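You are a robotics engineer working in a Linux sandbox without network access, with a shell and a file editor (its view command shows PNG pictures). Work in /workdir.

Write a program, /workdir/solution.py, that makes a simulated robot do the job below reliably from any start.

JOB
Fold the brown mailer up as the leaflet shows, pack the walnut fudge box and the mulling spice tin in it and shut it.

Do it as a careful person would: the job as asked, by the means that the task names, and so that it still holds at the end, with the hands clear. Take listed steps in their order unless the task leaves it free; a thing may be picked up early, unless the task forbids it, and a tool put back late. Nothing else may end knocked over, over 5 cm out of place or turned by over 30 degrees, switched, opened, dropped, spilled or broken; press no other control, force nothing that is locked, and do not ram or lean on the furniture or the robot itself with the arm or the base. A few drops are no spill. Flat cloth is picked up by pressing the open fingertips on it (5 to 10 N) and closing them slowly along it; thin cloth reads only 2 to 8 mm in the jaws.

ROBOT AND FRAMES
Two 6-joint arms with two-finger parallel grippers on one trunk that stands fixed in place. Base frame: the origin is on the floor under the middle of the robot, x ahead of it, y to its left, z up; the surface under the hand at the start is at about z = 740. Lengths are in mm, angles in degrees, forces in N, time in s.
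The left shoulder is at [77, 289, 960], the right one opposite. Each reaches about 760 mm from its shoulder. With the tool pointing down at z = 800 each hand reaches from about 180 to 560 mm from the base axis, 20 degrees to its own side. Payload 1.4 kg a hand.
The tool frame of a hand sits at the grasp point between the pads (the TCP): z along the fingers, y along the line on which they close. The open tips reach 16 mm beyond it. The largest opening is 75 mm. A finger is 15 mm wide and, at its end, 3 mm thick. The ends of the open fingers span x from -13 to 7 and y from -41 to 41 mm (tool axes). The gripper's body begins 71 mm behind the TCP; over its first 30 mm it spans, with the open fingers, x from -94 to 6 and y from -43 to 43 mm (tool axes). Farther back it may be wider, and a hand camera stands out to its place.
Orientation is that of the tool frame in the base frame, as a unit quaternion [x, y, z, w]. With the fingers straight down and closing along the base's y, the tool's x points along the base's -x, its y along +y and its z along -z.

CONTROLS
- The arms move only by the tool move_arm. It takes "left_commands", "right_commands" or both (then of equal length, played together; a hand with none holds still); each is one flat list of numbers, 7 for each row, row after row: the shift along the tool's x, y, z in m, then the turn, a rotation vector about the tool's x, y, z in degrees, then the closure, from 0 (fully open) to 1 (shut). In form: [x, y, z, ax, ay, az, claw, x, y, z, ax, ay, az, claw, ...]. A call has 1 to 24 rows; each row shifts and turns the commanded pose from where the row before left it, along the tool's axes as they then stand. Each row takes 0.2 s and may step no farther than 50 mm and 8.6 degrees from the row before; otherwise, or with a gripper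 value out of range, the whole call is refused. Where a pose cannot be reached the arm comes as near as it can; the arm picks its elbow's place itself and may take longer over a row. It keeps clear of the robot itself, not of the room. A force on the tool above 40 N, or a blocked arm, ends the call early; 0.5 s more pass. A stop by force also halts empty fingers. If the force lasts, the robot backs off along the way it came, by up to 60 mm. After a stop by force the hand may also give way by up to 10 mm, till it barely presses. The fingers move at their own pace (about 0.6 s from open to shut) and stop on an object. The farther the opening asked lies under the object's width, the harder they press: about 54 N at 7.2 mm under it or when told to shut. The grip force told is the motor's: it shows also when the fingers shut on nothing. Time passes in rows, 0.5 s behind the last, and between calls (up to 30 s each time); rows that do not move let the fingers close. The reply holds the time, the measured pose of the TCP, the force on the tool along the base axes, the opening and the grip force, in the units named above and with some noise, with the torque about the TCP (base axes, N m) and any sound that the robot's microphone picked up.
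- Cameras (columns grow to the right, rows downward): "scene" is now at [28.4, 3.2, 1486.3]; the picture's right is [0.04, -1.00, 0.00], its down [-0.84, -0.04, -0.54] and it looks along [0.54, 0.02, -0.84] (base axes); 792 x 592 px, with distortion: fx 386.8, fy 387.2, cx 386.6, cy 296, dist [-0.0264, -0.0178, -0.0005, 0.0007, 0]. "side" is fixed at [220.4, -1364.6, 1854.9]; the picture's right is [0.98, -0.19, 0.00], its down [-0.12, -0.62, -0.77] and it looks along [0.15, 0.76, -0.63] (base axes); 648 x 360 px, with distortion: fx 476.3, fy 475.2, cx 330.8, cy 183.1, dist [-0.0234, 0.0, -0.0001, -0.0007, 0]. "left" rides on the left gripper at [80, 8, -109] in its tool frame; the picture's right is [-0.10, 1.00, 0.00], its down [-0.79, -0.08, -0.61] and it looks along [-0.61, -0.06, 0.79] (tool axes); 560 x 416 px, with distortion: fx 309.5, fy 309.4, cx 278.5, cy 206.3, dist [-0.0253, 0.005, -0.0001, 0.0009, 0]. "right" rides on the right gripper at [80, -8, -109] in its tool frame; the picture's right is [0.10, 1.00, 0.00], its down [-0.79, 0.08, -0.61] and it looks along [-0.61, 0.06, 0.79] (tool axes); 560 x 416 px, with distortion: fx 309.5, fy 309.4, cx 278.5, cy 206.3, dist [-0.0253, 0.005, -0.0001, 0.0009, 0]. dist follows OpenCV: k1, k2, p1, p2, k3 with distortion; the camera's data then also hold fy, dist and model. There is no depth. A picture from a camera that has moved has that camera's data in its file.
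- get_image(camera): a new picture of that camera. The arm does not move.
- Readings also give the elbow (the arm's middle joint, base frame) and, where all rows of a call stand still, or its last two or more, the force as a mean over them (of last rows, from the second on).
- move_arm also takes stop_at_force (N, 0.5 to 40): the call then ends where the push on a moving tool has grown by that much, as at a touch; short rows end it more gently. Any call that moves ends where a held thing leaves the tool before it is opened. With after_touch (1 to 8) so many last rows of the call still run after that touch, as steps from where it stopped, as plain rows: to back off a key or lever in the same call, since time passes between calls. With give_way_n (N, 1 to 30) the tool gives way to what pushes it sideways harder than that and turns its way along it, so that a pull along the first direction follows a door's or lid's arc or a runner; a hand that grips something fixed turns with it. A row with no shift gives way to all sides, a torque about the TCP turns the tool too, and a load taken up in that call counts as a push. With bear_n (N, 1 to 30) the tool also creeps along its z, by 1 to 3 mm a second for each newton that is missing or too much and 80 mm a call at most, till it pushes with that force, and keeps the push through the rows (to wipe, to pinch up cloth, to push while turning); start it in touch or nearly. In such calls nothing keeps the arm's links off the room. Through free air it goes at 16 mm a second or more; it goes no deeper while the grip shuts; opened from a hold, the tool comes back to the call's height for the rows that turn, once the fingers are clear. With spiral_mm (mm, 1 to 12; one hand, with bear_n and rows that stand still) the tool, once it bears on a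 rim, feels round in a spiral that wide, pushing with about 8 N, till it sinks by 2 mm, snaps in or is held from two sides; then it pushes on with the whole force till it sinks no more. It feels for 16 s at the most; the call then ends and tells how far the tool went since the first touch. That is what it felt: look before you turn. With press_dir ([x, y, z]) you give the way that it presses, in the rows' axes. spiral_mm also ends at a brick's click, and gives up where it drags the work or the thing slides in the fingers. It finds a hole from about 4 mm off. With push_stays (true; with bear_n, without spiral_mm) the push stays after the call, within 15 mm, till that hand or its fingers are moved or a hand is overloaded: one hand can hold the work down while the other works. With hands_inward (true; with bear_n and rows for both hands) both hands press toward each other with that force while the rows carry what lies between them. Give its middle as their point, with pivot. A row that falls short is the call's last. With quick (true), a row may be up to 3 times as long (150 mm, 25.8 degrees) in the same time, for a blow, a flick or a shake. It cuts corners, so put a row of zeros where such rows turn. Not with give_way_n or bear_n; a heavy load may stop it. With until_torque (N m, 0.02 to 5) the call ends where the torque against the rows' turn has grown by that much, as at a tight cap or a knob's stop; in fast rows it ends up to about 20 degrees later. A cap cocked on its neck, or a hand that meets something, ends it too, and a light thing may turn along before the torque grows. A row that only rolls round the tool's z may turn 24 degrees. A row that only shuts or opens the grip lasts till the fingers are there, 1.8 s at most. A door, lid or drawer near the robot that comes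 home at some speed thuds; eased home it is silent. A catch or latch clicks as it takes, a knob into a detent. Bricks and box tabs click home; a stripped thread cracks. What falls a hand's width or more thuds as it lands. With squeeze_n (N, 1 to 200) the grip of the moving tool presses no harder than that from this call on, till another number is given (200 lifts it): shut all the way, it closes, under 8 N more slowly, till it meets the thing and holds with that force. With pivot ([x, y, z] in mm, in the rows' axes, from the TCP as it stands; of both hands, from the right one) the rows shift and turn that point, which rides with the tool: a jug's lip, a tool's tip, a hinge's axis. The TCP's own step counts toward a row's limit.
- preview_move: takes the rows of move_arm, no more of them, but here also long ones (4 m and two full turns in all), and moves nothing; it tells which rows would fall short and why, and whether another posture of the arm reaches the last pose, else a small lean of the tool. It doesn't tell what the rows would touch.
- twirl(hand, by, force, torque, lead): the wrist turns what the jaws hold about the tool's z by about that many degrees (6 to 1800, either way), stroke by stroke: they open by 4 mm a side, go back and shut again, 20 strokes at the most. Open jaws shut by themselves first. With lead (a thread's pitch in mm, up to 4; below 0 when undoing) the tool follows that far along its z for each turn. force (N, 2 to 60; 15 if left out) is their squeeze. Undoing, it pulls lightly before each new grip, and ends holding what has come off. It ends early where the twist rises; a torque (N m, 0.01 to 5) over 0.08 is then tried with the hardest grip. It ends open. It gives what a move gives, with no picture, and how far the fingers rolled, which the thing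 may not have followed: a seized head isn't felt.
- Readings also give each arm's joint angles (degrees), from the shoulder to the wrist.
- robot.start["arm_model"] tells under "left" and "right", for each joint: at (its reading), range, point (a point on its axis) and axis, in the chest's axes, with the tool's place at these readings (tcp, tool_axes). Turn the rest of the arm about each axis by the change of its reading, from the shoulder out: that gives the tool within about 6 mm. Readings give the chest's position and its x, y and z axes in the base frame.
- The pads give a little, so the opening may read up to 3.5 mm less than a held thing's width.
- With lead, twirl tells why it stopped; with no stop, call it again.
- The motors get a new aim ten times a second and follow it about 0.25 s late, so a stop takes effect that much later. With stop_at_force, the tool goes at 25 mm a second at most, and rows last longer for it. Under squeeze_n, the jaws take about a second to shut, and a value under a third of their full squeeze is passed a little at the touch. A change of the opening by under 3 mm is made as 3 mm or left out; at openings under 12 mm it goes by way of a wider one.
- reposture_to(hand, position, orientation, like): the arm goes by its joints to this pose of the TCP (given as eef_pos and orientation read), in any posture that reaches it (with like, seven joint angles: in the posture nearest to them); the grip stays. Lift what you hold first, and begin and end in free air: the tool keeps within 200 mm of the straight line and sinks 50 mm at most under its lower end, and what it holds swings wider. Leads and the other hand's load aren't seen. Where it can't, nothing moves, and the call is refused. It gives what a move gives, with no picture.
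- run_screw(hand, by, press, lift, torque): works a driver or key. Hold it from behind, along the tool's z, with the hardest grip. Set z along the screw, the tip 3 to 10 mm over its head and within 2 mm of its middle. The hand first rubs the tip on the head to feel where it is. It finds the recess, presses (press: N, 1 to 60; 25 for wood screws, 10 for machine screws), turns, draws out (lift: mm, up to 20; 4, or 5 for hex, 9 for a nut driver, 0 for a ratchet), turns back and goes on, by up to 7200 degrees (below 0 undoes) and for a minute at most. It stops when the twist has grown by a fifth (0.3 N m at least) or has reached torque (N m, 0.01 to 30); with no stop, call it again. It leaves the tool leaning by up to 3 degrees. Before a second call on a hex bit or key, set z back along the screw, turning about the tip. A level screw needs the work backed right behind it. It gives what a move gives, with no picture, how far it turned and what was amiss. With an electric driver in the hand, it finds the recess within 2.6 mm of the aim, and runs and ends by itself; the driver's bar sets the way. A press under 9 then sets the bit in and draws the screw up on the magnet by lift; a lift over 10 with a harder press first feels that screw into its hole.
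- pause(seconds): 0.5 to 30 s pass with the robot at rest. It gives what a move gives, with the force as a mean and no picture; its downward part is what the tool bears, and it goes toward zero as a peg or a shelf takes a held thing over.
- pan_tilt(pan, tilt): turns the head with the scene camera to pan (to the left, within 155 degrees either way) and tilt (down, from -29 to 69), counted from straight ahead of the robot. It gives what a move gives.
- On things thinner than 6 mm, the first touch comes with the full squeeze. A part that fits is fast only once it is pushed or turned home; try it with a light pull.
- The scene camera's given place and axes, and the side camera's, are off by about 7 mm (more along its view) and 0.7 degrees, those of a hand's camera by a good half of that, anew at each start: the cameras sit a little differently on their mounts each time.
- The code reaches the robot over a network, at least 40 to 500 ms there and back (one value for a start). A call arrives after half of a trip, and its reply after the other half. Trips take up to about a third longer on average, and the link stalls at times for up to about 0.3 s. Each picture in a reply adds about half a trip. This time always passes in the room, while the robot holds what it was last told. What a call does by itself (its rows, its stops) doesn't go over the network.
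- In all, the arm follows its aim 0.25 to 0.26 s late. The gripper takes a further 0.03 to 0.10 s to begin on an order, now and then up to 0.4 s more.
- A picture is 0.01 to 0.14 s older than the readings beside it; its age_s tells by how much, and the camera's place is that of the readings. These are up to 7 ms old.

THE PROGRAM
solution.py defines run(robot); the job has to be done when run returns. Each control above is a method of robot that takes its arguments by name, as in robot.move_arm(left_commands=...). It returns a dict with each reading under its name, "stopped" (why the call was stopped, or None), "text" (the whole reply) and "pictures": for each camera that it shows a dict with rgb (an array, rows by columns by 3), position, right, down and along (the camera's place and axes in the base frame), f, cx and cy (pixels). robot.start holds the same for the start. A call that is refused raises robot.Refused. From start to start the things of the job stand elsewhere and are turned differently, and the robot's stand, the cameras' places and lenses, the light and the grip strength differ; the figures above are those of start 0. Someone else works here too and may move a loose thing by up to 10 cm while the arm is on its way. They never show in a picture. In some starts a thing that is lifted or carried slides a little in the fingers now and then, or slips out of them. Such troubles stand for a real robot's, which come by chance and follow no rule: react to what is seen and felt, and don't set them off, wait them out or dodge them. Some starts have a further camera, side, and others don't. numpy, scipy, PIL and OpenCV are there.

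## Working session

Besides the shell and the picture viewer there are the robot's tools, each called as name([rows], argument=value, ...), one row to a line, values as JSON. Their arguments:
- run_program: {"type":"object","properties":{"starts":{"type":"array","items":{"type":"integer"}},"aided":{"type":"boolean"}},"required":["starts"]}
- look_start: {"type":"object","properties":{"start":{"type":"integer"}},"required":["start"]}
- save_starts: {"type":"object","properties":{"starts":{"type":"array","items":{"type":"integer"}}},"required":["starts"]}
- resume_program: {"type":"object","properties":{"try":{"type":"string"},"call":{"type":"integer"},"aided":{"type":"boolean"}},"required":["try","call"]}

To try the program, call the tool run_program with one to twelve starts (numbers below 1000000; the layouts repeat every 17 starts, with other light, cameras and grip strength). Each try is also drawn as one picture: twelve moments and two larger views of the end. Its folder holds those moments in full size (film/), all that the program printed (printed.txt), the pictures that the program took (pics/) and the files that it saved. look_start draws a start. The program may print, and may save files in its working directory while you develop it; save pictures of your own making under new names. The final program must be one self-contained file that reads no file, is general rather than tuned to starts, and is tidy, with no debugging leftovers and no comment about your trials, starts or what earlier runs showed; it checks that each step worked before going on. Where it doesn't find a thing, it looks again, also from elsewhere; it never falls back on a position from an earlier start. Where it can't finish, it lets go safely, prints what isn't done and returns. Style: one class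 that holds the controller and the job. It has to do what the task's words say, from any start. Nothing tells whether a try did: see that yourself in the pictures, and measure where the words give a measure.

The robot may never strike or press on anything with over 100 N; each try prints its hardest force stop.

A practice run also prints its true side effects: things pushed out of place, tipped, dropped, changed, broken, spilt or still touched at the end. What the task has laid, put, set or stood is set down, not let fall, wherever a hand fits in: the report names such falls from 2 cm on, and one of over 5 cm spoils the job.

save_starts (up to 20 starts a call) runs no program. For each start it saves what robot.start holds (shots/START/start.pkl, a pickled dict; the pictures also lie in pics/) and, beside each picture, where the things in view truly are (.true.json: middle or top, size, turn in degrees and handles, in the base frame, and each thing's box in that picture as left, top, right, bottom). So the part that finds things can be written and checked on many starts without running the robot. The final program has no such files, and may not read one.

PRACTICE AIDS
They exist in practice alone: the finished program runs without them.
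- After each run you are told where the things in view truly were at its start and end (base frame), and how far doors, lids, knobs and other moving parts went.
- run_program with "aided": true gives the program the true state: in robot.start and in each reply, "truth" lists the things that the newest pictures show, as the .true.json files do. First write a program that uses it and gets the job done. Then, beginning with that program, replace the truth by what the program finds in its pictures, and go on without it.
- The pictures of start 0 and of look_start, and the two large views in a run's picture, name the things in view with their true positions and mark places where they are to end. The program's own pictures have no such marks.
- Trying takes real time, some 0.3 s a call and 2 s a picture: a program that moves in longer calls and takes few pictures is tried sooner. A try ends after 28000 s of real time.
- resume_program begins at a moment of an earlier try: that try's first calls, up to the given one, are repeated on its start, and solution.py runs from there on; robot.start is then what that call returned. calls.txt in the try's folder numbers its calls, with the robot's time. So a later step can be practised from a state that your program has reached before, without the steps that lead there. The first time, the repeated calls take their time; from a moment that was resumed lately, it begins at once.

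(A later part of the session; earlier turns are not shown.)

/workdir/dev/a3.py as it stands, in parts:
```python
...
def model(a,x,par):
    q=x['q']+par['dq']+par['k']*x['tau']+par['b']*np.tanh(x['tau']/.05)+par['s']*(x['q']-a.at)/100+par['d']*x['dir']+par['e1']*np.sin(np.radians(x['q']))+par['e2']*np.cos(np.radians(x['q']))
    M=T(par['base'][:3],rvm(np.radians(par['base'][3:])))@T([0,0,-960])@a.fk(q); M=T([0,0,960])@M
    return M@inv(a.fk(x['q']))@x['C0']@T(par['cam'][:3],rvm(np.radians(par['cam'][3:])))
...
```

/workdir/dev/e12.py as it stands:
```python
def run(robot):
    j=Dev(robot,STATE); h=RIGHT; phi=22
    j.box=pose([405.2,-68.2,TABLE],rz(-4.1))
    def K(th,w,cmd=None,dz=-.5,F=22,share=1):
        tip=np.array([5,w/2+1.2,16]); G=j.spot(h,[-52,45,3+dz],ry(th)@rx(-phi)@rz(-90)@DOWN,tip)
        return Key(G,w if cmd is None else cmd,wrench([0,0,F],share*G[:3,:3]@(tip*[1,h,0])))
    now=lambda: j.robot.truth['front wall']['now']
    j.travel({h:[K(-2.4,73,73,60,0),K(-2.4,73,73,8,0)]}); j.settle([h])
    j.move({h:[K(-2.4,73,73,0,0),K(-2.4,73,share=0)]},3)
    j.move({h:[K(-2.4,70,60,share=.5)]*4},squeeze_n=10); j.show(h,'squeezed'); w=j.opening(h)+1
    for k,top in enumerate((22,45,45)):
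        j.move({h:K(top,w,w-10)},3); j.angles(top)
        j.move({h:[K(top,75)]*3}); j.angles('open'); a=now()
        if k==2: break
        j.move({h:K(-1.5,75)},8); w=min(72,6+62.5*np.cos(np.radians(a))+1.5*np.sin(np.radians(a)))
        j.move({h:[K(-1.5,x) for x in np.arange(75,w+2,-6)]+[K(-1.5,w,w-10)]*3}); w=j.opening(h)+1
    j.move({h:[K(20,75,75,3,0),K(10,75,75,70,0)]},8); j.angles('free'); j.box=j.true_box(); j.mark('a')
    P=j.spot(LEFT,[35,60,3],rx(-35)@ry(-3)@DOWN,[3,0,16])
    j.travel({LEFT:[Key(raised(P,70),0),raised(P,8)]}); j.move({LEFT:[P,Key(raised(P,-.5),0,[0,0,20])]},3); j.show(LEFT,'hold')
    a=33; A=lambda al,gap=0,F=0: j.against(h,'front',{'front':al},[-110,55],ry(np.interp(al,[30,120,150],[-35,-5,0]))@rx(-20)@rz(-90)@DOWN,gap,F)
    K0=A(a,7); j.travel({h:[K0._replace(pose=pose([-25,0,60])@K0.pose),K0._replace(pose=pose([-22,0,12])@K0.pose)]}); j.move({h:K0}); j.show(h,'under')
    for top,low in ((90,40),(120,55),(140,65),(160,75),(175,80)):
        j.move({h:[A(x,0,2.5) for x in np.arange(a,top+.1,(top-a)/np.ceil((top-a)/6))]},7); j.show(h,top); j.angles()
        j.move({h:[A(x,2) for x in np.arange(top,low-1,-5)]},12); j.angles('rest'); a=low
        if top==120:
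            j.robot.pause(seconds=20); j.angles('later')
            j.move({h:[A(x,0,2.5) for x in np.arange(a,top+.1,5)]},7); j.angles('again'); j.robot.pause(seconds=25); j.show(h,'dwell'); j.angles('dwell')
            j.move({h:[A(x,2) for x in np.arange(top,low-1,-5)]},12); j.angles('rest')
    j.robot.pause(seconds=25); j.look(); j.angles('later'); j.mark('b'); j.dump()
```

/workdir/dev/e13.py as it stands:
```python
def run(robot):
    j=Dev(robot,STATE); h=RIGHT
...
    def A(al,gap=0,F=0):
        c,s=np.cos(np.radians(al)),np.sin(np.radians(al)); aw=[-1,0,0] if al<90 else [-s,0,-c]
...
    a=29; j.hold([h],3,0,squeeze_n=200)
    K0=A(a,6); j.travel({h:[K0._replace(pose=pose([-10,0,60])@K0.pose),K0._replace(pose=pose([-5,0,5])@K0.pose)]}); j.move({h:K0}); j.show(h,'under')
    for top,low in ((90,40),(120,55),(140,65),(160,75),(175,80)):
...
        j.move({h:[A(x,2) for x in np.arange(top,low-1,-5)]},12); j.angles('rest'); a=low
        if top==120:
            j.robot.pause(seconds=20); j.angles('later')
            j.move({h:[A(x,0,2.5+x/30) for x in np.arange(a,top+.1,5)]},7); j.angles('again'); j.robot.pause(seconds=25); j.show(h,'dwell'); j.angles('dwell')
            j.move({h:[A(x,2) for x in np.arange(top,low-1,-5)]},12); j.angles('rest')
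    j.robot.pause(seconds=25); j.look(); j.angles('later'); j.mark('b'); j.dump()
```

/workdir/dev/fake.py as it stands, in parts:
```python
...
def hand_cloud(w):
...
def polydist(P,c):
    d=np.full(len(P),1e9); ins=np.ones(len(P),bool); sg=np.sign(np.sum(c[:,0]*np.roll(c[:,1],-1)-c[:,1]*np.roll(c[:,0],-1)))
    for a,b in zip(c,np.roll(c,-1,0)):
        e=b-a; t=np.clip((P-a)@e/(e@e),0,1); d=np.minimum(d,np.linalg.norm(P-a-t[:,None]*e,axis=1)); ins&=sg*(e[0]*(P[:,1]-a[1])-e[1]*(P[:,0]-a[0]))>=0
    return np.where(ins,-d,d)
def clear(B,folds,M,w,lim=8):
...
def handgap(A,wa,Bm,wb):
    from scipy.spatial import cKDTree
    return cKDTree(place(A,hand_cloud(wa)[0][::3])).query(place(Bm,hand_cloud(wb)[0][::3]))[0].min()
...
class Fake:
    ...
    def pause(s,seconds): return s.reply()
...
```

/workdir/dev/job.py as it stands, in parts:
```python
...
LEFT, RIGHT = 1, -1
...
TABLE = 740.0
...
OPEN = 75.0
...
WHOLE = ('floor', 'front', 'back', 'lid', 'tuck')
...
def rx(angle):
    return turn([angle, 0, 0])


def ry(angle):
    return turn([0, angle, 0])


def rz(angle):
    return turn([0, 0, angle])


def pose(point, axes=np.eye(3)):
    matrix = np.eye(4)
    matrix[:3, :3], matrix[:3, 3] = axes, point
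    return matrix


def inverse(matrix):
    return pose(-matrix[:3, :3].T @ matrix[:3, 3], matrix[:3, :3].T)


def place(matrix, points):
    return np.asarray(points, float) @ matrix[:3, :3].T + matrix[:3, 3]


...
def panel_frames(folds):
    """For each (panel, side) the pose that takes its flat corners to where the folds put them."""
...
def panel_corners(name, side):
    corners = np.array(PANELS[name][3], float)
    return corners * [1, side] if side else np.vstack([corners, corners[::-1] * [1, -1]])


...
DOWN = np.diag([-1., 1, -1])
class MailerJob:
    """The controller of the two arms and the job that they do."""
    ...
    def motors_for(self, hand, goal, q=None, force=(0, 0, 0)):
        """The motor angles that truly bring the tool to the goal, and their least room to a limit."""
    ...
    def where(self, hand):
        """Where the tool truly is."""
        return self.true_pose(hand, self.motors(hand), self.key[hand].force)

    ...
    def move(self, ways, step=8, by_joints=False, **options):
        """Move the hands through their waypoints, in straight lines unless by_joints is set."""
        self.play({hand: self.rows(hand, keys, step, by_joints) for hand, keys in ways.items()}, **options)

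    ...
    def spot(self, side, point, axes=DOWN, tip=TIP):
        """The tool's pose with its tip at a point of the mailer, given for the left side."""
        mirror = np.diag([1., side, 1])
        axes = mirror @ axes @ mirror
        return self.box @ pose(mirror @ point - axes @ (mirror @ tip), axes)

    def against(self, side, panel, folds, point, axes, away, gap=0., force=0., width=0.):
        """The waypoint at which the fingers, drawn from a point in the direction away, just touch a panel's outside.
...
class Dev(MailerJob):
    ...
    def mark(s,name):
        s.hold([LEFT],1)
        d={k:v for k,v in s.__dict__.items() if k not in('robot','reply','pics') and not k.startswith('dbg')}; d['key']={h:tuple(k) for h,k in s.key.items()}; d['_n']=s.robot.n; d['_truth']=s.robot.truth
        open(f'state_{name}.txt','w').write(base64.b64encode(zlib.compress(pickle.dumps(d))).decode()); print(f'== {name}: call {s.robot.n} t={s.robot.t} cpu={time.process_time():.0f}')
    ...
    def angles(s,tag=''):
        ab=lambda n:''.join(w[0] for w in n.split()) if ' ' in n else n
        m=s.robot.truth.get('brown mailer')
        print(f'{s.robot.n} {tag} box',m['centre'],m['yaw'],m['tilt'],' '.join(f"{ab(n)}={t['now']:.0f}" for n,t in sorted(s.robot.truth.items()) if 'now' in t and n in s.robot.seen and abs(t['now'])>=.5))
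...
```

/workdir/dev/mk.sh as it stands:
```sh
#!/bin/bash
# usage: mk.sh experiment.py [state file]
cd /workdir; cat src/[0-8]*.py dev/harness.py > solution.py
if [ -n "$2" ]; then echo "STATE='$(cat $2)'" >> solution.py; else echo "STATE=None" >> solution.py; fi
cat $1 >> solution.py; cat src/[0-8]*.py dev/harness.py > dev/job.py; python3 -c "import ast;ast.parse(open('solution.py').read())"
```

resume_program(try="runs/020_start9", call=89, aided=true)

```text
start 9: the program ran to its end; ended at 307 s after 22 calls; force stops 0; side effects: gift box is still touched; picture: runs/023_start9/film.png
truly, at the start (base frame, mm): brown mailer middle [405.0, -68.0, 741.0], turned -94.0 degrees; walnut fudge box middle [436.0, 265.0, 750.0], turned -119.0 degrees; brown mailer inside top [409.0, -68.0, 743.0], turned -94.0 degrees; mulling spice tin middle [462.0, -382.0, 749.0], turned -77.0 degrees; brown mailer right outer wall middle [396.0, -198.0, 741.0], turned to -0.0 degrees (shut 90.0, open 0.0); brown mailer right front ear middle [307.0, -183.0, 741.0], turned to -0.0 degrees (shut 90.0, open 0.0); brown mailer right wall top middle [393.0, -233.0, 741.0], turned to 0.0 degrees (shut 90.0, open 0.0); brown mailer right inner wall middle [391.0, -267.0, 741.0], turned to 0.0 degrees (shut 90.0, open 0.0); brown mailer front wall middle [315.0, -62.0, 741.0], turned to 0.0 degrees (shut 90.0, open 0.0); brown mailer right back ear middle [485.0, -195.0, 741.0], turned to 0.0 degrees (shut 90.0, open 0.0); brown mailer back wall middle [495.0, -74.0, 741.0], turned to -0.0 degrees (shut 90.0, open 0.0); brown mailer right lid wing middle [577.0, -191.0, 741.0], turned to 0.0 degrees (shut 90.0, open 0.0); brown mailer left front ear middle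 [324.0, 59.0, 741.0], turned to -0.0 degrees (shut 90.0, open 0.0); brown mailer left outer wall middle [414.0, 61.0, 741.0], turned to -0.0 degrees (shut 90.0, open 0.0); brown mailer lid middle [584.0, -81.0, 741.0], turned to -0.0 degrees (shut 90.0, open 0.0); brown mailer left back ear middle [502.0, 47.0, 741.0], turned to 0.0 degrees (shut 90.0, open 0.0)
truly, at the end (base frame, mm): brown mailer middle [421.0, -73.0, 741.0], turned -84.0 degrees; walnut fudge box middle [436.0, 265.0, 750.0], turned -119.0 degrees; brown mailer inside top [425.0, -73.0, 743.0], turned -84.0 degrees; mulling spice tin middle [462.0, -382.0, 749.0], turned -77.0 degrees; brown mailer front wall middle [336.0, -82.0, 758.0], turned to 31.7 degrees (shut 90.0, open 0.0); brown mailer left outer wall middle [408.0, 56.0, 742.0], turned to 0.0 degrees (shut 90.0, open 0.0); brown mailer left back ear middle [498.0, 56.0, 742.0], turned to 0.0 degrees (shut 90.0, open 0.0); brown mailer back wall middle [512.0, -64.0, 741.0], turned to 0.0 degrees (shut 90.0, open 0.0); brown mailer right front ear middle [349.0, -202.0, 757.0], turned to 0.0 degrees (shut 90.0, open 0.0); brown mailer left wall top middle [405.0, 91.0, 742.0], turned to -0.0 degrees (shut 90.0, open 0.0); brown mailer left front ear middle [325.0, 39.0, 757.0], turned to 0.0 degrees (shut 90.0, open 0.0); brown mailer left inner wall middle [401.0, 125.0, 742.0], turned to 0.0 degrees (shut 90.0, open 0.0); brown mailer right outer wall middle [435.0, -203.0, 741.0], turned to -0.0 degrees (shut 90.0, open 0.0); brown mailer left lid wing middle [589.0, 55.0, 742.0], turned to 0.0 degrees (shut 90.0, open 0.0); brown mailer lid middle [600.0, -55.0, 741.0], turned to -0.0 degrees (shut 90.0, open 0.0); brown mailer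 right wall top middle [438.0, -237.0, 742.0], turned to 0.1 degrees (shut 90.0, open 0.0)
truly, parts that move: brown mailer right outer wall turns from 90 (shut) to 0 (open) degrees: -0 at the start, -0 to -0 on the way, -0 at the end; brown mailer right front ear turns from 90 (shut) to 0 (open) degrees: -0 at the start, -0 to -0 on the way, 0 at the end; brown mailer right wall top turns from 90 (shut) to 0 (open) degrees: 0 at the start, 0 to 0.1 on the way, 0.1 at the end; brown mailer right inner wall turns from 90 (shut) to 0 (open) degrees: 0 at the start, 0 to 0 on the way, -0 at the end; brown mailer front wall turns from 90 (shut) to 0 (open) degrees: 0 at the start, 0 to 65.9 on the way, 31.7 at the end; brown mailer right back ear turns from 90 (shut) to 0 (open) degrees: 0 at the start, 0 to 0 on the way, 0 at the end; brown mailer back wall turns from 90 (shut) to 0 (open) degrees: -0 at the start, -0 to -0 on the way, 0 at the end; brown mailer right lid wing turns from 90 (shut) to 0 (open) degrees: 0 at the start, 0 to 0 on the way, 0 at the end
91 hold l tip [38.9 59.5  2.7] err [ 0.9 -0.6  0.1] rot [-0.1 -0.3 -0. ] F [ 2.7  0.  17.5] w 0.0 g 45.0
94 under r tip [-120.6  -55.9   16.9] err [ 0.4 -0.9 -0.8] rot [ 0.1  0.  -0.4] F [-2.3 -0.5  1.2] w 0.0 g 42.5
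95 90 r tip [-75.1 -63.2  47.7] err [-11.8  -8.2  -3.8] rot [-1.6  3.2 -0.5] F [-6.1 -3.6  1. ] w 0.0 g 41.9
95  box [410.0, -71.0, 741.0] -90.0 0 fw=66
96 rest box [411.0, -71.0, 741.0] -90.0 0 fw=32
97 120 r tip [-73.1 -63.7  44.1] err [-35.2  -8.7  -2.9] rot [-0.9  8.6 -0.7] F [-9.8 -3.   7.4] w 0.0 g 41.7
97  box [422.0, -73.0, 741.0] -84.0 0 fw=50
98 rest box [422.0, -73.0, 741.0] -84.0 0 fw=32
99 later box [422.0, -73.0, 741.0] -84.0 0 fw=32
100 again box [422.0, -73.0, 741.0] -84.0 0 fw=32
101 dwell r tip [-29.7 -54.4  47.8] err [8.2 0.6 0.7] rot [ 0.4 -1.9 -0.2] F [-1.5  0.1  0.8] w 0.0 g 41.7
101 dwell box [422.0, -73.0, 741.0] -84.0 0 fw=32
102 rest box [422.0, -73.0, 741.0] -84.0 0 fw=32
103 140 r tip [-17.2 -55.5  37.4] err [ 6.4 -0.5  0.3] rot [-0.  -1.5 -0.2] F [-0.6 -0.6  1.2] w 0.0 g 42.2
103  box [422.0, -73.0, 741.0] -84.0 0 fw=32
104 rest box [422.0, -73.0, 741.0] -84.0 0 fw=32
105 160 r tip [-10.9 -56.7  21.9] err [ 2.4 -1.7 -0.4] rot [-0.1 -0.6 -0.1] F [-1.8 -0.4 -0.1] w 0.0 g 42.6
105  box [422.0, -73.0, 741.0] -84.0 0 fw=32
106 rest box [422.0, -73.0, 741.0] -84.0 0 fw=32
107 175 r tip [ -9.  -57.1   9. ] err [ 0.5 -2.1 -0.4] rot [-0.3  0.1 -0.2] F [-0.5 -0.1  1.3] w 0.0 g 42.1
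107  box [422.0, -73.0, 741.0] -84.0 0 fw=32
108 rest box [421.0, -73.0, 741.0] -84.0 0 fw=32
110 later box [421.0, -73.0, 741.0] -84.0 0 fw=32
== b: call 111 t=307.4 cpu=2
```

```bash
cd /workdir
sed -i 's|    P=j.spot(LEFT,\[35,60,3\].*|    P=j.spot(LEFT,[45,45,3],rx(-35)@rz(-90)@DOWN,[5,0,16])|; s|Key(raised(P,70),0)|Key(raised(P,70),75)|; s|Key(raised(P,-.5),0,\[0,0,20\])|Key(raised(P,-.5),75,[0,0,24])|; s|np.array(\[-59-50\*c,55,|np.array([-59-50*c,25,|; s|A(x,0,2.5)|A(x,0,2.5+x/30)|g' dev/e13.py; cat dev/e13.py | head -8; dev/mk.sh dev/e13.py runs/020_start9/state_a.txt; python3 dev/fake.py 9 | tail -1
python3 - <<'E'
import sys; sys.path.insert(0,'dev')
from fake import *
j=MailerJob(Fake(9)); j.box=B=pose([403,-68,740])
P=j.spot(LEFT,[45,45,3],rx(-35)@rz(-90)@DOWN,[5,0,16])
for al in (90,120,150,175):
    c,s=np.cos(np.radians(al)),np.sin(np.radians(al))
    K=j.against(RIGHT,'front',{'front':al},np.array([-59-50*c,25,1.5+50*s]),ry(np.interp(al,[30,120,150],[-18,-5,0]))@rx(-20)@rz(-90)@DOWN,[-s,0,-c])
    print(al,handgap(P,75,K.pose,0),clear(B,{('front',0):al},P,75))
E
```

```text
def run(robot):
    j=Dev(robot,STATE); h=RIGHT
    P=j.spot(LEFT,[45,45,3],rx(-35)@rz(-90)@DOWN,[5,0,16])
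    j.travel({LEFT:[Key(raised(P,70),75),raised(P,8)]}); j.move({LEFT:[P,Key(raised(P,-.5),75,[0,0,24])]},3); j.show(LEFT,'hold')
    def A(al,gap=0,F=0):
        c,s=np.cos(np.radians(al)),np.sin(np.radians(al)); aw=[-1,0,0] if al<90 else [-s,0,-c]
        return j.against(h,'front',{'front':al},np.array([-59-50*c,25,max(1.5+50*s-8*(al<90),1.5)]),ry(np.interp(al,[30,120,150],[-18,-5,0]))@rx(-20)@rz(-90)@DOWN,aw,gap,F)
    a=29; j.hold([h],3,0,squeeze_n=200)
== b: call 111 t=59.2 cpu=3
90 24.893306026169707 {'table': (2.4, 'f-1@16'), 'floor': (-0.6, 'f-1@16'), 'back': (-0.6, 'f+1@16')}
120 3.7389378117716627 {'table': (2.4, 'f-1@16'), 'floor': (-0.6, 'f-1@16'), 'back': (-0.6, 'f+1@16')}
150 0.33973553489220415 {'table': (2.4, 'f-1@16'), 'floor': (-0.6, 'f-1@16'), 'front': (1.5, 'f-1@-24'), 'back': (-0.6, 'f+1@16')}
175 0.38437860147620007 {'table': (2.4, 'f-1@16'), 'floor': (-0.6, 'f-1@16'), 'front': (0.8, 'f-1@10'), 'back': (-0.6, 'f+1@16')}
```

```bash
cd /workdir; sed -i 's|\[45,45,3\]|[90,55,3]|; s|-59-50\*c,25,|-59-50*c,35,|' dev/e13.py; dev/mk.sh dev/e13.py runs/020_start9/state_a.txt; python3 dev/fake.py 9 | tail -1
python3 - <<'E'
import sys; sys.path.insert(0,'dev')
from fake import *
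j=MailerJob(Fake(9)); j.box=B=pose([403,-68,740])
P=j.spot(LEFT,[90,55,3],rx(-35)@rz(-90)@DOWN,[5,0,16])
for al in (150,175):
    c,s=np.cos(np.radians(al)),np.sin(np.radians(al))
    K=j.against(RIGHT,'front',{'front':al},np.array([-59-50*c,35,1.5+50*s]),ry(np.interp(al,[30,120,150],[-18,-5,0]))@rx(-20)@rz(-90)@DOWN,[-s,0,-c])
    print(al,handgap(P,75,K.pose,0),clear(B,{('front',0):al},P,75))
E
```

```text
== b: call 111 t=59.2 cpu=2
150 6.409188686091472 {'table': (2.4, 'f-1@16'), 'floor': (-0.6, 'f-1@16'), 'back': (6.0, 'f+1@16'), 'lid': (-0.6, 'f+1@16')}
175 1.0532249819304649 {'table': (2.4, 'f-1@16'), 'floor': (-0.6, 'f-1@16'), 'back': (6.0, 'f+1@16'), 'lid': (-0.6, 'f+1@16')}
```

```bash
cd /workdir; sed -i 's|\[90,55,3\]|[105,70,3]|; s|-59-50\*c,35,|-59-50*c,45,|' dev/e13.py; dev/mk.sh dev/e13.py runs/020_start9/state_a.txt; python3 dev/fake.py 9 | tail -1
```

```text
== b: call 111 t=59.4 cpu=2
```

resume_program(try="runs/020_start9", call=89, aided=true)

```text
start 9: the program crashed; ended at 277 s after 18 calls; force stops 1, the hardest at 48 N; side effects: gift box front is still touched; gift box back is still touched; gift box lid is still touched; picture: runs/024_start9/film.png
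truly, at the start (base frame, mm): brown mailer middle [405.0, -68.0, 741.0], turned -94.0 degrees; walnut fudge box middle [436.0, 265.0, 750.0], turned -119.0 degrees; brown mailer inside top [409.0, -68.0, 743.0], turned -94.0 degrees; mulling spice tin middle [462.0, -382.0, 749.0], turned -77.0 degrees; brown mailer right outer wall middle [396.0, -198.0, 741.0], turned to -0.0 degrees (shut 90.0, open 0.0); brown mailer right front ear middle [307.0, -183.0, 741.0], turned to -0.0 degrees (shut 90.0, open 0.0); brown mailer right wall top middle [393.0, -233.0, 741.0], turned to 0.0 degrees (shut 90.0, open 0.0); brown mailer right inner wall middle [391.0, -267.0, 741.0], turned to 0.0 degrees (shut 90.0, open 0.0); brown mailer front wall middle [315.0, -62.0, 741.0], turned to 0.0 degrees (shut 90.0, open 0.0); brown mailer right back ear middle [485.0, -195.0, 741.0], turned to 0.0 degrees (shut 90.0, open 0.0); brown mailer back wall middle [495.0, -74.0, 741.0], turned to -0.0 degrees (shut 90.0, open 0.0); brown mailer right lid wing middle [577.0, -191.0, 741.0], turned to 0.0 degrees (shut 90.0, open 0.0); brown mailer left front ear middle [324.0, 59.0, 741.0], turned to -0.0 degrees (shut 90.0, open 0.0); brown mailer left outer wall middle [414.0, 61.0, 741.0], turned to -0.0 degrees (shut 90.0, open 0.0); brown mailer lid middle [584.0, -81.0, 741.0], turned to -0.0 degrees (shut 90.0, open 0.0); brown mailer left back ear middle [502.0, 47.0, 741.0], turned to 0.0 degrees (shut 90.0, open 0.0)
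truly, at the end (base frame, mm): brown mailer middle [405.0, -69.0, 741.0], turned -93.0 degrees; walnut fudge box middle [436.0, 265.0, 750.0], turned -119.0 degrees; brown mailer inside top [409.0, -69.0, 743.0], turned -93.0 degrees; mulling spice tin middle [462.0, -382.0, 749.0], turned -77.0 degrees; brown mailer left back ear middle [501.0, 47.0, 742.0], turned to 0.1 degrees (shut 90.0, open 0.0); brown mailer front wall middle [372.0, -67.0, 759.0], turned to 146.1 degrees (shut 90.0, open 0.0); brown mailer back wall middle [496.0, -74.0, 741.0], turned to -0.0 degrees (shut 90.0, open 0.0); brown mailer right front ear middle [359.0, -186.0, 766.0], turned to -20.7 degrees (shut 90.0, open 0.0); brown mailer left lid wing middle [591.0, 31.0, 742.0], turned to 0.1 degrees (shut 90.0, open 0.0); brown mailer right outer wall middle [398.0, -199.0, 742.0], turned to 0.3 degrees (shut 90.0, open 0.0); brown mailer lid middle [584.0, -79.0, 741.0], turned to 0.0 degrees (shut 90.0, open 0.0); brown mailer left outer wall middle [412.0, 61.0, 742.0], turned to 0.5 degrees (shut 90.0, open 0.0); brown mailer right wall top middle [396.0, -234.0, 742.0], turned to 0.1 degrees (shut 90.0, open 0.0); brown mailer right back ear middle [487.0, -195.0, 742.0], turned to 0.0 degrees (shut 90.0, open 0.0); brown mailer left wall top middle [414.0, 95.0, 742.0], turned to -0.0 degrees (shut 90.0, open 0.0); brown mailer left front ear middle [373.0, 52.0, 766.0], turned to -20.7 degrees (shut 90.0, open 0.0)
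truly, parts that move: brown mailer right outer wall turns from 90 (shut) to 0 (open) degrees: -0 at the start, -0 to 0.6 on the way, 0.3 at the end; brown mailer right front ear turns from 90 (shut) to 0 (open) degrees: -0 at the start, -20.7 to -0 on the way, -20.7 at the end; brown mailer right wall top turns from 90 (shut) to 0 (open) degrees: 0 at the start, 0 to 0.1 on the way, 0.1 at the end; brown mailer right inner wall turns from 90 (shut) to 0 (open) degrees: 0 at the start, 0 to 0 on the way, -0 at the end; brown mailer front wall turns from 90 (shut) to 0 (open) degrees: 0 at the start, 0 to 146.1 on the way, 146.1 at the end; brown mailer right back ear turns from 90 (shut) to 0 (open) degrees: 0 at the start, 0 to 0 on the way, 0 at the end; brown mailer back wall turns from 90 (shut) to 0 (open) degrees: -0 at the start, -0 to 3.9 on the way, -0 at the end; brown mailer right lid wing turns from 90 (shut) to 0 (open) degrees: 0 at the start, 0 to 0 on the way, 0 at the end
.3  51.6] err [-3.  -3.3  0.1] rot [-0.5  1.  -0.4] F [-5.4 -1.5  1. ] w 0.0 g 45.1
95  box [405.0, -69.0, 742.0] -93.0 0 fw=84
96 rest box [405.0, -69.0, 742.0] -93.0 0 fw=42
97 120 r tip [-36.7 -45.5  46.8] err [ 1.1 -0.5 -0.3] rot [-0.2 -0.1 -0.4] F [-6.3  0.3  1. ] w 0.0 g 45.6
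97  box [405.0, -69.0, 744.0] -93.0 3 bw=3 fw=117 low=0
98 rest box [405.0, -69.0, 742.0] -93.0 0 fw=58 low=0
99 later box [405.0, -69.0, 742.0] -93.0 0 fw=58 low=0
100 again box [405.0, -69.0, 746.0] -93.0 4 bw=4 fw=119 low=1 row=1
101 dwell r tip [-35.  -43.2  47.3] err [2.9 1.8 0.2] rot [ 0.6 -0.5 -0.5] F [-4.8  0.9  0.4] w 0.0 g 45.4
101 dwell box [405.0, -69.0, 746.0] -93.0 4 bw=4 fw=120 low=1 row=1
102 rest box [405.0, -69.0, 742.0] -93.0 0 fw=71 low=1 row=1
103 140 r tip [-19.9 -44.5  38.6] err [3.7 0.5 1.6] rot [ 0.3 -0.6 -0.4] F [-5.6  0.3  8.1] w 0.0 g 45.1
103  box [405.0, -69.0, 741.0] -93.0 0 fw=138 lfe=-2 rfe=-2
104 rest box [405.0, -69.0, 742.0] -93.0 0 fw=76 lfe=-1 rfe=-1
105 160 r tip [-16.9 -44.   30.3] err [-3.6  1.   7.9] rot [ 0.7  1.2 -1. ] F [-4.3 -2.2 28.1] w 0.0 g 45.5
105  box [405.0, -69.0, 741.0] -93.0 0 fw=144 lfe=-11 rfe=-11
106 rest box [405.0, -69.0, 742.0] -93.0 0 fw=81 lfe=-6 rfe=-6
  [107] stops so far: 1, the hardest at 48 N | stopped in row 19 (right hand): the force on the tool passed its limit at 48 N (the readings are from after the stop); the commanded pose is now the measured one
Traceback (most recent call last):
  File "solution.py", line 606, in run
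    j.move({h:[A(x,0,2.5+x/30) for x in np.arange(a,top+.1,(top-a)/np.ceil((top-a)/6))]},7); j.show(h,top); j.angles()
    ~~~~~~^^^^^^^^^^^^^^^^^^^^^^^^^^^^^^^^^^^^^^^^^^^^^^^^^^^^^^^^^^^^^^^^^^^^^^^^^^^^^^^^^
  File "solution.py", line 335, in move
    self.play({hand: self.rows(hand, keys, step, by_joints) for hand, keys in ways.items()}, **options)
    ~~~~~~~~~^^^^^^^^^^^^^^^^^^^^^^^^^^^^^^^^^^^^^^^^^^^^^^^^^^^^^^^^^^^^^^^^^^^^^^^^^^^^^^^^^^^^^^^^^^
  File "solution.py", line 303, in play
    raise Stuck(f"a move was cut short ({self.reply['stopped'] or 'out of reach'})")
<run_path>.Stuck: a move was cut short (stopped in row 19 (right hand): the force on the tool passed its limit at 48 N (the readings are from after the stop); the commanded pose is now the measured one)
```

```bash
cd /workdir
python3 - <<'E'
s=open('/workdir/dev/e13.py').read()
s=s[:s.index("    for top,low in")]+'''    for top,low,wait in ((90,35,0),(90,40,10),(90,45,30),(90,45,60),(90,50,120),(130,55,0),(130,60,30),(130,60,90)):
        j.move({h:[A(x,0,2.5+x/30) for x in np.arange(a,top+.1,(top-a)/np.ceil((top-a)/6))]},7); j.angles('at')
        for k in range(0,wait,30): j.robot.pause(seconds=min(30,wait))
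        j.angles(f'after {wait}')
        j.move({h:[A(x,2) for x in np.arange(top,low-1,-5)]},12); j.angles('   rest'); a=low
    j.robot.pause(seconds=30); j.robot.pause(seconds=30); j.angles('later'); j.mark('b')
'''
open('/workdir/dev/e14.py','w').write(s)
E
dev/mk.sh dev/e14.py runs/020_start9/state_a.txt; python3 dev/fake.py 9 | tail -1
```

```text
== b: call 125 t=63.6 cpu=3
```

resume_program(try="runs/020_start9", call=89, aided=true)

```text
start 9: the program ran to its end; ended at 649 s after 36 calls; force stops 0; side effects: gift box back is still touched; gift box lid is still touched; picture: runs/025_start9/film.png
truly, at the start (base frame, mm): brown mailer middle [405.0, -68.0, 741.0], turned -94.0 degrees; walnut fudge box middle [436.0, 265.0, 750.0], turned -119.0 degrees; brown mailer inside top [409.0, -68.0, 743.0], turned -94.0 degrees; mulling spice tin middle [462.0, -382.0, 749.0], turned -77.0 degrees; brown mailer right outer wall middle [396.0, -198.0, 741.0], turned to -0.0 degrees (shut 90.0, open 0.0); brown mailer right front ear middle [307.0, -183.0, 741.0], turned to -0.0 degrees (shut 90.0, open 0.0); brown mailer right wall top middle [393.0, -233.0, 741.0], turned to 0.0 degrees (shut 90.0, open 0.0); brown mailer right inner wall middle [391.0, -267.0, 741.0], turned to 0.0 degrees (shut 90.0, open 0.0); brown mailer front wall middle [315.0, -62.0, 741.0], turned to 0.0 degrees (shut 90.0, open 0.0); brown mailer right back ear middle [485.0, -195.0, 741.0], turned to 0.0 degrees (shut 90.0, open 0.0); brown mailer back wall middle [495.0, -74.0, 741.0], turned to -0.0 degrees (shut 90.0, open 0.0); brown mailer right lid wing middle [577.0, -191.0, 741.0], turned to 0.0 degrees (shut 90.0, open 0.0); brown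 mailer left front ear middle [324.0, 59.0, 741.0], turned to -0.0 degrees (shut 90.0, open 0.0); brown mailer left outer wall middle [414.0, 61.0, 741.0], turned to -0.0 degrees (shut 90.0, open 0.0); brown mailer lid middle [584.0, -81.0, 741.0], turned to -0.0 degrees (shut 90.0, open 0.0); brown mailer left back ear middle [502.0, 47.0, 741.0], turned to 0.0 degrees (shut 90.0, open 0.0)
truly, at the end (base frame, mm): brown mailer middle [407.0, -71.0, 742.0], turned -92.0 degrees; walnut fudge box middle [436.0, 265.0, 750.0], turned -119.0 degrees; brown mailer inside top [411.0, -71.0, 743.0], turned -92.0 degrees; mulling spice tin middle [462.0, -382.0, 749.0], turned -77.0 degrees; brown mailer left back ear middle [501.0, 47.0, 742.0], turned to 0.1 degrees (shut 90.0, open 0.0); brown mailer front wall middle [342.0, -68.0, 772.0], turned to 77.7 degrees (shut 90.0, open 0.0); brown mailer back wall middle [498.0, -74.0, 741.0], turned to -0.0 degrees (shut 90.0, open 0.0); brown mailer left lid wing middle [592.0, 32.0, 742.0], turned to 0.1 degrees (shut 90.0, open 0.0); brown mailer right front ear middle [337.0, -189.0, 771.0], turned to -0.0 degrees (shut 90.0, open 0.0); brown mailer lid middle [587.0, -78.0, 741.0], turned to 0.0 degrees (shut 90.0, open 0.0); brown mailer left outer wall middle [412.0, 59.0, 742.0], turned to 0.2 degrees (shut 90.0, open 0.0); brown mailer left wall top middle [414.0, 94.0, 742.0], turned to -0.0 degrees (shut 90.0, open 0.0); brown mailer right outer wall middle [402.0, -201.0, 742.0], turned to 0.2 degrees (shut 90.0, open 0.0); brown mailer left inner wall middle [415.0, 128.0, 742.0], turned to 0.0 degrees (shut 90.0, open 0.0); brown mailer right wall top middle [401.0, -235.0, 742.0], turned to 0.1 degrees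 (shut 90.0, open 0.0); brown mailer left front ear middle [347.0, 53.0, 771.0], turned to -0.0 degrees (shut 90.0, open 0.0)
truly, parts that move: brown mailer right outer wall turns from 90 (shut) to 0 (open) degrees: -0 at the start, -0 to 0.5 on the way, 0.2 at the end; brown mailer right front ear turns from 90 (shut) to 0 (open) degrees: -0 at the start, -0 to -0 on the way, -0 at the end; brown mailer right wall top turns from 90 (shut) to 0 (open) degrees: 0 at the start, 0 to 0.1 on the way, 0.1 at the end; brown mailer right inner wall turns from 90 (shut) to 0 (open) degrees: 0 at the start, 0 to 0 on the way, -0 at the end; brown mailer front wall turns from 90 (shut) to 0 (open) degrees: 0 at the start, 0 to 130.9 on the way, 77.7 at the end; brown mailer right back ear turns from 90 (shut) to 0 (open) degrees: 0 at the start, 0 to 0 on the way, 0 at the end; brown mailer back wall turns from 90 (shut) to 0 (open) degrees: -0 at the start, -0 to 3.7 on the way, -0 at the end; brown mailer right lid wing turns from 90 (shut) to 0 (open) degrees: 0 at the start, 0 to 0 on the way, 0 at the end
91 hold l tip [104.9  66.9   4.2] err [-0.1  1.  -1.2] rot [ 0.3 -0.1 -0.1] F [ 0.9  0.3 21.8] w 75.0 g 0.0
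94 under r tip [-120.2  -46.6   17.3] err [ 0.7 -1.6 -0.4] rot [-0.   0.  -0.4] F [-1.6 -1.4  0.2] w 0.0 g 44.7
95 at box [406.0, -69.0, 742.0] -93.0 0 fw=83
95 after 0 box [406.0, -69.0, 742.0] -93.0 0 fw=83
96    rest box [406.0, -69.0, 742.0] -93.0 0 fw=42
97 at box [406.0, -69.0, 745.0] -93.0 3 bw=3 fw=87 low=0
98 after 10 box [406.0, -70.0, 745.0] -93.0 3 bw=3 fw=87 low=1
99    rest box [406.0, -70.0, 742.0] -93.0 0 fw=50 low=1
100 at box [406.0, -70.0, 745.0] -93.0 3 bw=3 fw=88 low=1
101 after 30 box [406.0, -70.0, 745.0] -93.0 3 bw=3 fw=88 low=1
102    rest box [406.0, -70.0, 742.0] -93.0 0 fw=51 low=1
103 at box [406.0, -70.0, 745.0] -93.0 3 bw=3 fw=88 low=1
105 after 60 box [407.0, -70.0, 745.0] -93.0 3 bw=3 fw=88 low=1
106    rest box [407.0, -70.0, 742.0] -93.0 0 fw=51 low=1
107 at box [407.0, -70.0, 745.0] -93.0 3 bw=4 fw=88 low=1
111 after 120 box [407.0, -70.0, 745.0] -92.0 4 bw=4 fw=88 low=1
112    rest box [407.0, -70.0, 742.0] -92.0 0 fw=51 low=1
113 at box [407.0, -70.0, 743.0] -92.0 1 bw=2 fw=126 low=1
113 after 0 box [407.0, -70.0, 743.0] -92.0 1 bw=2 fw=126 low=1
114    rest box [407.0, -70.0, 742.0] -92.0 0 fw=63 low=1
115 at box [407.0, -70.0, 742.0] -92.0 0 fw=127 low=0 row=0
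116 after 30 box [407.0, -70.0, 742.0] -92.0 0 fw=128 low=0 row=0
117    rest box [407.0, -70.0, 742.0] -92.0 0 fw=76 low=0 row=0
118 at box [407.0, -70.0, 742.0] -92.0 0 fw=130
121 after 90 box [407.0, -71.0, 742.0] -92.0 0 fw=131
122    rest box [407.0, -71.0, 742.0] -92.0 0 fw=78
124 later box [407.0, -71.0, 742.0] -92.0 0 fw=78
== b: call 125 t=648.8 cpu=2
```

```bash
cd /workdir
for r in 016 019 020 022 023 024 025; do echo $r; ls -l --time-style=full-iso runs/${r}_start9/{solution.py,calls.txt,film.png,printed.txt} runs/${r}_start9/film/* runs/${r}_start9/pics/* 2>/dev/null | awk '{print substr($7,1,8), $9}' | sort | sed -n '1p;$p'; tail -1 runs/${r}_start9/calls.txt; done; ls -l --time-style=full-iso dev/e1[234].py; python3 -c "import mujoco" ; nproc
```

```text
016
00:00:00 runs/016_start9/calls.txt
17:42:41 runs/016_start9/printed.txt
73 138.6 s move_arm
019
00:00:00 runs/019_start9/calls.txt
17:53:59 runs/019_start9/printed.txt
99 197.1 s move_arm
020
00:00:00 runs/020_start9/calls.txt
18:02:46 runs/020_start9/printed.txt
92 185.3 s move_arm
022
00:00:00 runs/022_start9/calls.txt
18:08:51 runs/022_start9/printed.txt
110 307.1 s move_arm
023
00:00:00 runs/023_start9/calls.txt
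18:12:43 runs/023_start9/printed.txt
111 307.4 s move_arm
024
00:00:00 runs/024_start9/calls.txt
18:27:58 runs/024_start9/printed.txt
107 276.6 s move_arm
025
00:00:00 runs/025_start9/calls.txt
18:40:08 runs/025_start9/printed.txt
125 648.8 s move_arm
-rw-r--r-- 1 agent agent 2249 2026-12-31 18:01:17.924259807 +0000 dev/e12.py
-rw-r--r-- 1 agent agent 1406 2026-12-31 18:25:26.522781724 +0000 dev/e13.py
-rw-r--r-- 1 agent agent 1237 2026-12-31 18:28:46.801737225 +0000 dev/e14.py
2
```

```bash
cd /workdir
cat > dev/geo.py <<'E'
from fake import *
j=MailerJob(Fake(9))
def at(x,y=0,yaw=0): j.box=pose([x,y,TABLE],rz(yaw)); return j.box
def room(hand,M,q=None):
    best=(-99,None)
    for q0 in ([q] if q is not None else [None]):
        q_,r=j.motors_for(hand,M,q0)
        if r>best[0] or best[1] is None: best=(r,q_)
    return best
def F(**k):
    out={}
    for n,a in k.items():
        s=(1,) if n.endswith('L') else (-1,) if n.endswith('R') else (1,-1); n=n.rstrip('LR').replace('_',' ')
        for x in ((0,) if n in WHOLE else s): out[n,x]=a
    return out
E
cat > tmp/g1.py <<'E'
import sys; sys.path.insert(0,'/workdir/dev')
from geo import *
print(j.model[1]['range'].tolist())
for x in (360,):
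  at(x)
  for name,p in (('behind back wall',[90,88,45]),('side edge',[0,230,10]),('side top',[0,100,60]),('wing',[75,125,130]),('front',[-100,45,30])):
    for spin in (-90,0):
      print(name,'spin',spin,'rows: lean out -30..75; cols: ry -60(toward robot)..45')
      for ph in (-30,0,15,30,45,60,75):
        print('  %3d'%ph,' '.join('%4.0f'%room(1,j.spot(1,p,ry(th)@rx(-ph)@rz(spin)@DOWN))[0] for th in (-60,-45,-30,-15,0,15,30,45)))
E
python3 tmp/g1.py
```

```text
[[-148.0, 173.0], [-88.0, 118.0], [2.0, 175.0], [-88.0, 88.0], [2.0, 178.0], [-118.0, 118.0]]
behind back wall spin -90 rows: lean out -30..75; cols: ry -60(toward robot)..45
  -30   24   36   33   15  -99  -99  -99  -99
    0   45   53   65   54   31    0  -99  -99
   15   28   41   54   58   44   17  -99  -99
   30   14   34   46   54   53   29   -5  -99
   45    6   32   42   50   45   40   12  -99
   60    4   29   36   33   30   27   24   -6
   75    5   19   18   16   14   13   11    9
behind back wall spin 0 rows: lean out -30..75; cols: ry -60(toward robot)..45
  -30   25   37   35   14  -99  -99  -99  -99
    0   40   52   68   52   27  -99  -99  -99
   15   33   44   59   63   39   10  -99  -99
   30   25   41   55   63   49   23  -99  -99
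   45   21   42   50   47   44   33    4  -99
   60   21   34   33   31   29   27   19  -99
   75   18   17   16   15   14   12   11   10
side edge spin -90 rows: lean out -30..75; cols: ry -60(toward robot)..45
  -30   25   37   47   56   41   25    7  -12
    0   -6   13   23   38   49   38   17   -6
   15  -99    6   17   32   41   39   19   -3
   30  -99    5   15   31   32   31   21   -1
   45  -99   10   18   19   20   22   19   -0
   60  -10   -9   -5   -0    4    9   13   -1
   75  -99  -99  -99  -99  -99  -12   -3   -7
side edge spin 0 rows: lean out -30..75; cols: ry -60(toward robot)..45
  -30   25   34   46   55   39   21    2  -99
    0   -2   14   28   44   55   34   13  -12
   15  -12   12   26   42   58   37   16   -8
   30   -4   15   29   44   58   38   17   -4
   45   16   24   36   41   44   35   17   -2
   60   14   19   24   28   31   27   12   -2
   75    9   12   15   18   18   10    2   -6
side top spin -90 rows: lean out -30..75; cols: ry -60(toward robot)..45
  -30   25   37   36   25   12   -5  -99  -99
    0   31   38   48   59   41   22    0  -99
   15   17   24   35   49   53   33   11  -99
   30    1   15   26   40   55   43   21   -2
   45  -99   11   20   33   46   41   31    8
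   60  -99   12   20   30   30   27   24   19
   75  -99    7   18   16   14   12   11   10
side top spin 0 rows: lean out -30..75; cols: ry -60(toward robot)..45
  -30   24   36   37   25   10   -9  -99  -99
    0   23   34   48   58   40   20   -2  -99
   15   14   25   38   53   51   31   10  -99
   30   10   20   33   47   59   40   20   -2
   45    6   20   31   44   44   41   29    9
   60    5   25   33   31   29   27   25   19
   75    8   16   15   14   13   12   11   11
wing spin -90 rows: lean out -30..75; cols: ry -60(toward robot)..45
  -30   25   36   29   13   -8  -99  -99  -99
    0   36   48   62   43   21   -5  -99  -99
   15   25   37   53   53   31    6  -99  -99
   30   19   31   46   49   39   15  -99  -99
   45   18   28   42   45   44   23   -2  -99
   60   22   30   32   30   28   27    7  -99
   75   15   14   14   13   13   13   12   -7
wing spin 0 rows: lean out -30..75; cols: ry -60(toward robot)..45
  -30   26   37   29   10  -99  -99  -99  -99
    0   35   50   61   40   17  -99  -99  -99
   15   28   43   59   49   27    2  -99  -99
   30   26   40   55   57   35   12  -99  -99
   45   29   41   47   45   41   19   -4  -99
   60   31   30   29   29   28   25    5  -99
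   75   13   13   13   13   13   13   11   -5
front spin -90 rows: lean out -30..75; cols: ry -60(toward robot)..45
  -30   19   26   26   21   14    3  -12  -99
    0   30   45   49   56   50   36   20    0
   15   25   27   32   40   51   52   34   15
   30    4   13   18   27   38   50   46   29
   45  -99   -4    8   16   27   38   35   29
   60  -99  -99   -5   10   18   28   24   18
   75  -99  -99  -99  -99    5   20   16   11
front spin 0 rows: lean out -30..75; cols: ry -60(toward robot)..45
  -30    5   24   28   23   15    3  -12  -99
    0   31   35   42   52   51   36   20    2
   15   14   20   28   39   51   51   34   16
   30   -2    9   18   28   40   53   48   30
   45  -99    4   13   22   33   42   36   30
   60  -99  -99   11   20   28   29   23   19
   75  -99  -99   -9    5   17   17   14   10
```

```bash
cd /workdir; cat >> dev/geo.py <<'E'
from scipy.optimize import minimize
_s={}
def cloud(w):
    w=round(w)
    if w not in _s:
        P,L=hand_cloud(w); _,i=np.unique(np.round(P/np.where(P[:,2:]>-25,2.,5.)),axis=0,return_index=True); _s[w]=P[i]
    return _s[w]
def dists(folds,M,w,zmax=17,skip=()):
    """least distance of the hand (part behind zmax) to each panel, table, deck"""
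    P=cloud(w); P=P[P[:,2]<zmax]; W=place(M,P); out={'table':W[:,2].min()-TABLE,'deck':(np.maximum(W[:,0]-152,W[:,2]-895)-10).min()}
    for k,Fr in panel_frames(folds).items():
        if k[0] in skip: continue
        Q=place(inverse(j.box@Fr),W); h=np.abs(Q[:,2]-1.5)-1.5; c=panel_corners(*k); m=(h<20)&(Q[:,:2]>c.min(0)-20).all(1)&(Q[:,:2]<c.max(0)+20).all(1)
        if m.any():
            d=polydist(Q[m,:2],c); h=h[m]; out[k[0]+' LR'[k[1]].strip()]=np.where((d<0)&(h<0),np.maximum(d,h)-np.minimum(-d,8),np.hypot(np.maximum(d,0),np.maximum(h,0))).min()
    return out
def brief(d,lim=10): return ' '.join(f'{k}={v:.0f}' for k,v in sorted(d.items(),key=lambda t:t[1]) if v<lim)
E
cat > tmp/g2.py <<'E'
import sys; sys.path.insert(0,'/workdir/dev')
from geo import *
rng=np.random.default_rng(0)
def ev(al,r,v,x):
    c,s=np.cos(np.radians(al)),np.sin(np.radians(al)); n=np.array([s,0,-c]); p=np.array([59+r*c,v,1.5+r*s])+n*6
    M=j.spot(1,p,ry(x[0])@rz(x[3])@rx(-x[1])@rz(x[2])@DOWN); d=dists(F(back=al),M,0,-6); d.pop('deck'); rm=room(1,M)[0]
    lo=min(v-(12 if k in('table','innerL','outerL') else 0) for k,v in d.items())
    return min(lo,rm/3),d,rm
for X in (360,400):
  at(X)
  for al,r,v in ((22,130,120),(30,120,100),(40,100,80),(50,80,80),(65,70,80),(90,55,80),(130,55,80)):
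    c=[[rng.uniform(-45,45),rng.uniform(30,85),rng.uniform(-120,60),rng.uniform(-30,5)] for _ in range(150)]; b=max(c,key=lambda x:ev(al,r,v,x)[0])
    o=minimize(lambda x:-ev(al,r,v,x)[0],b,method='Nelder-Mead',options=dict(maxfev=150,initial_simplex=np.vstack([b,b+np.eye(4)*8]))); s,d,rm=ev(al,r,v,o.x)
    A=ry(o.x[0])@rz(o.x[3])@rx(-o.x[1])@rz(o.x[2])@DOWN
    print(X,al,r,v,'score %.1f'%s,'z',np.round(A[:,2],2).tolist(),'x',np.round(A[:,0],2).tolist(),brief(d,25),'room %.0f'%rm)
E
time python3 tmp/g2.py
```

```text
360 22 130 120 score 15.0 z [0.4, -0.01, -0.92] x [-0.85, 0.39, -0.37] wingL=15 lid=25 room 50
360 30 120 100 score 15.0 z [0.51, -0.02, -0.86] x [-0.34, 0.91, -0.23] wingL=15 lid=15 room 66
360 40 100 80 score 15.0 z [0.64, -0.03, -0.76] x [-0.07, 0.99, -0.09] lid=15 wingL=15 room 65
360 50 80 80 score 15.0 z [0.77, -0.03, -0.64] x [-0.18, 0.95, -0.26] lid=15 wingL=15 back=18 back earL=23 room 56
360 65 70 80 score 14.7 z [0.9, -0.0, -0.43] x [-0.11, 0.97, -0.23] lid=15 wingL=15 back=15 back earL=19 room 44
360 90 55 80 score 6.1 z [-0.31, -0.81, -0.5] x [-0.92, 0.14, 0.36] wingL=6 back earL=7 back=9 lid=12 room 18
360 130 55 80 score 15.3 z [-0.14, -0.36, -0.92] x [0.18, 0.91, -0.38] wingL=15 lid=16 back=18 back earL=19 room 46
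400 22 130 120 score 14.9 z [0.4, 0.01, -0.92] x [-0.49, -0.84, -0.23] wingL=15 room 45
400 30 120 100 score 15.0 z [0.52, -0.0, -0.85] x [-0.85, 0.1, -0.52] wingL=15 lid=16 room 51
400 40 100 80 score 15.0 z [0.66, 0.01, -0.75] x [-0.73, -0.22, -0.65] wingL=15 lid=15 room 69
400 50 80 80 score 15.0 z [0.78, 0.01, -0.62] x [-0.6, -0.28, -0.75] lid=15 wingL=15 back=18 back earL=23 room 60
400 65 70 80 score 14.8 z [0.9, -0.01, -0.43] x [-0.1, 0.97, -0.24] lid=15 wingL=15 back=15 back earL=19 room 45
400 90 55 80 score 4.7 z [-0.26, -0.74, -0.62] x [-0.96, 0.2, 0.17] wingL=5 back earL=8 back=9 lid=9 room 14
400 130 55 80 score 14.2 z [-0.08, -0.44, -0.89] x [-0.92, 0.37, -0.1] wingL=14 lid=14 back=16 back earL=18 room 43
real	0m41.826s
user	0m40.884s
sys	0m0.214s
```

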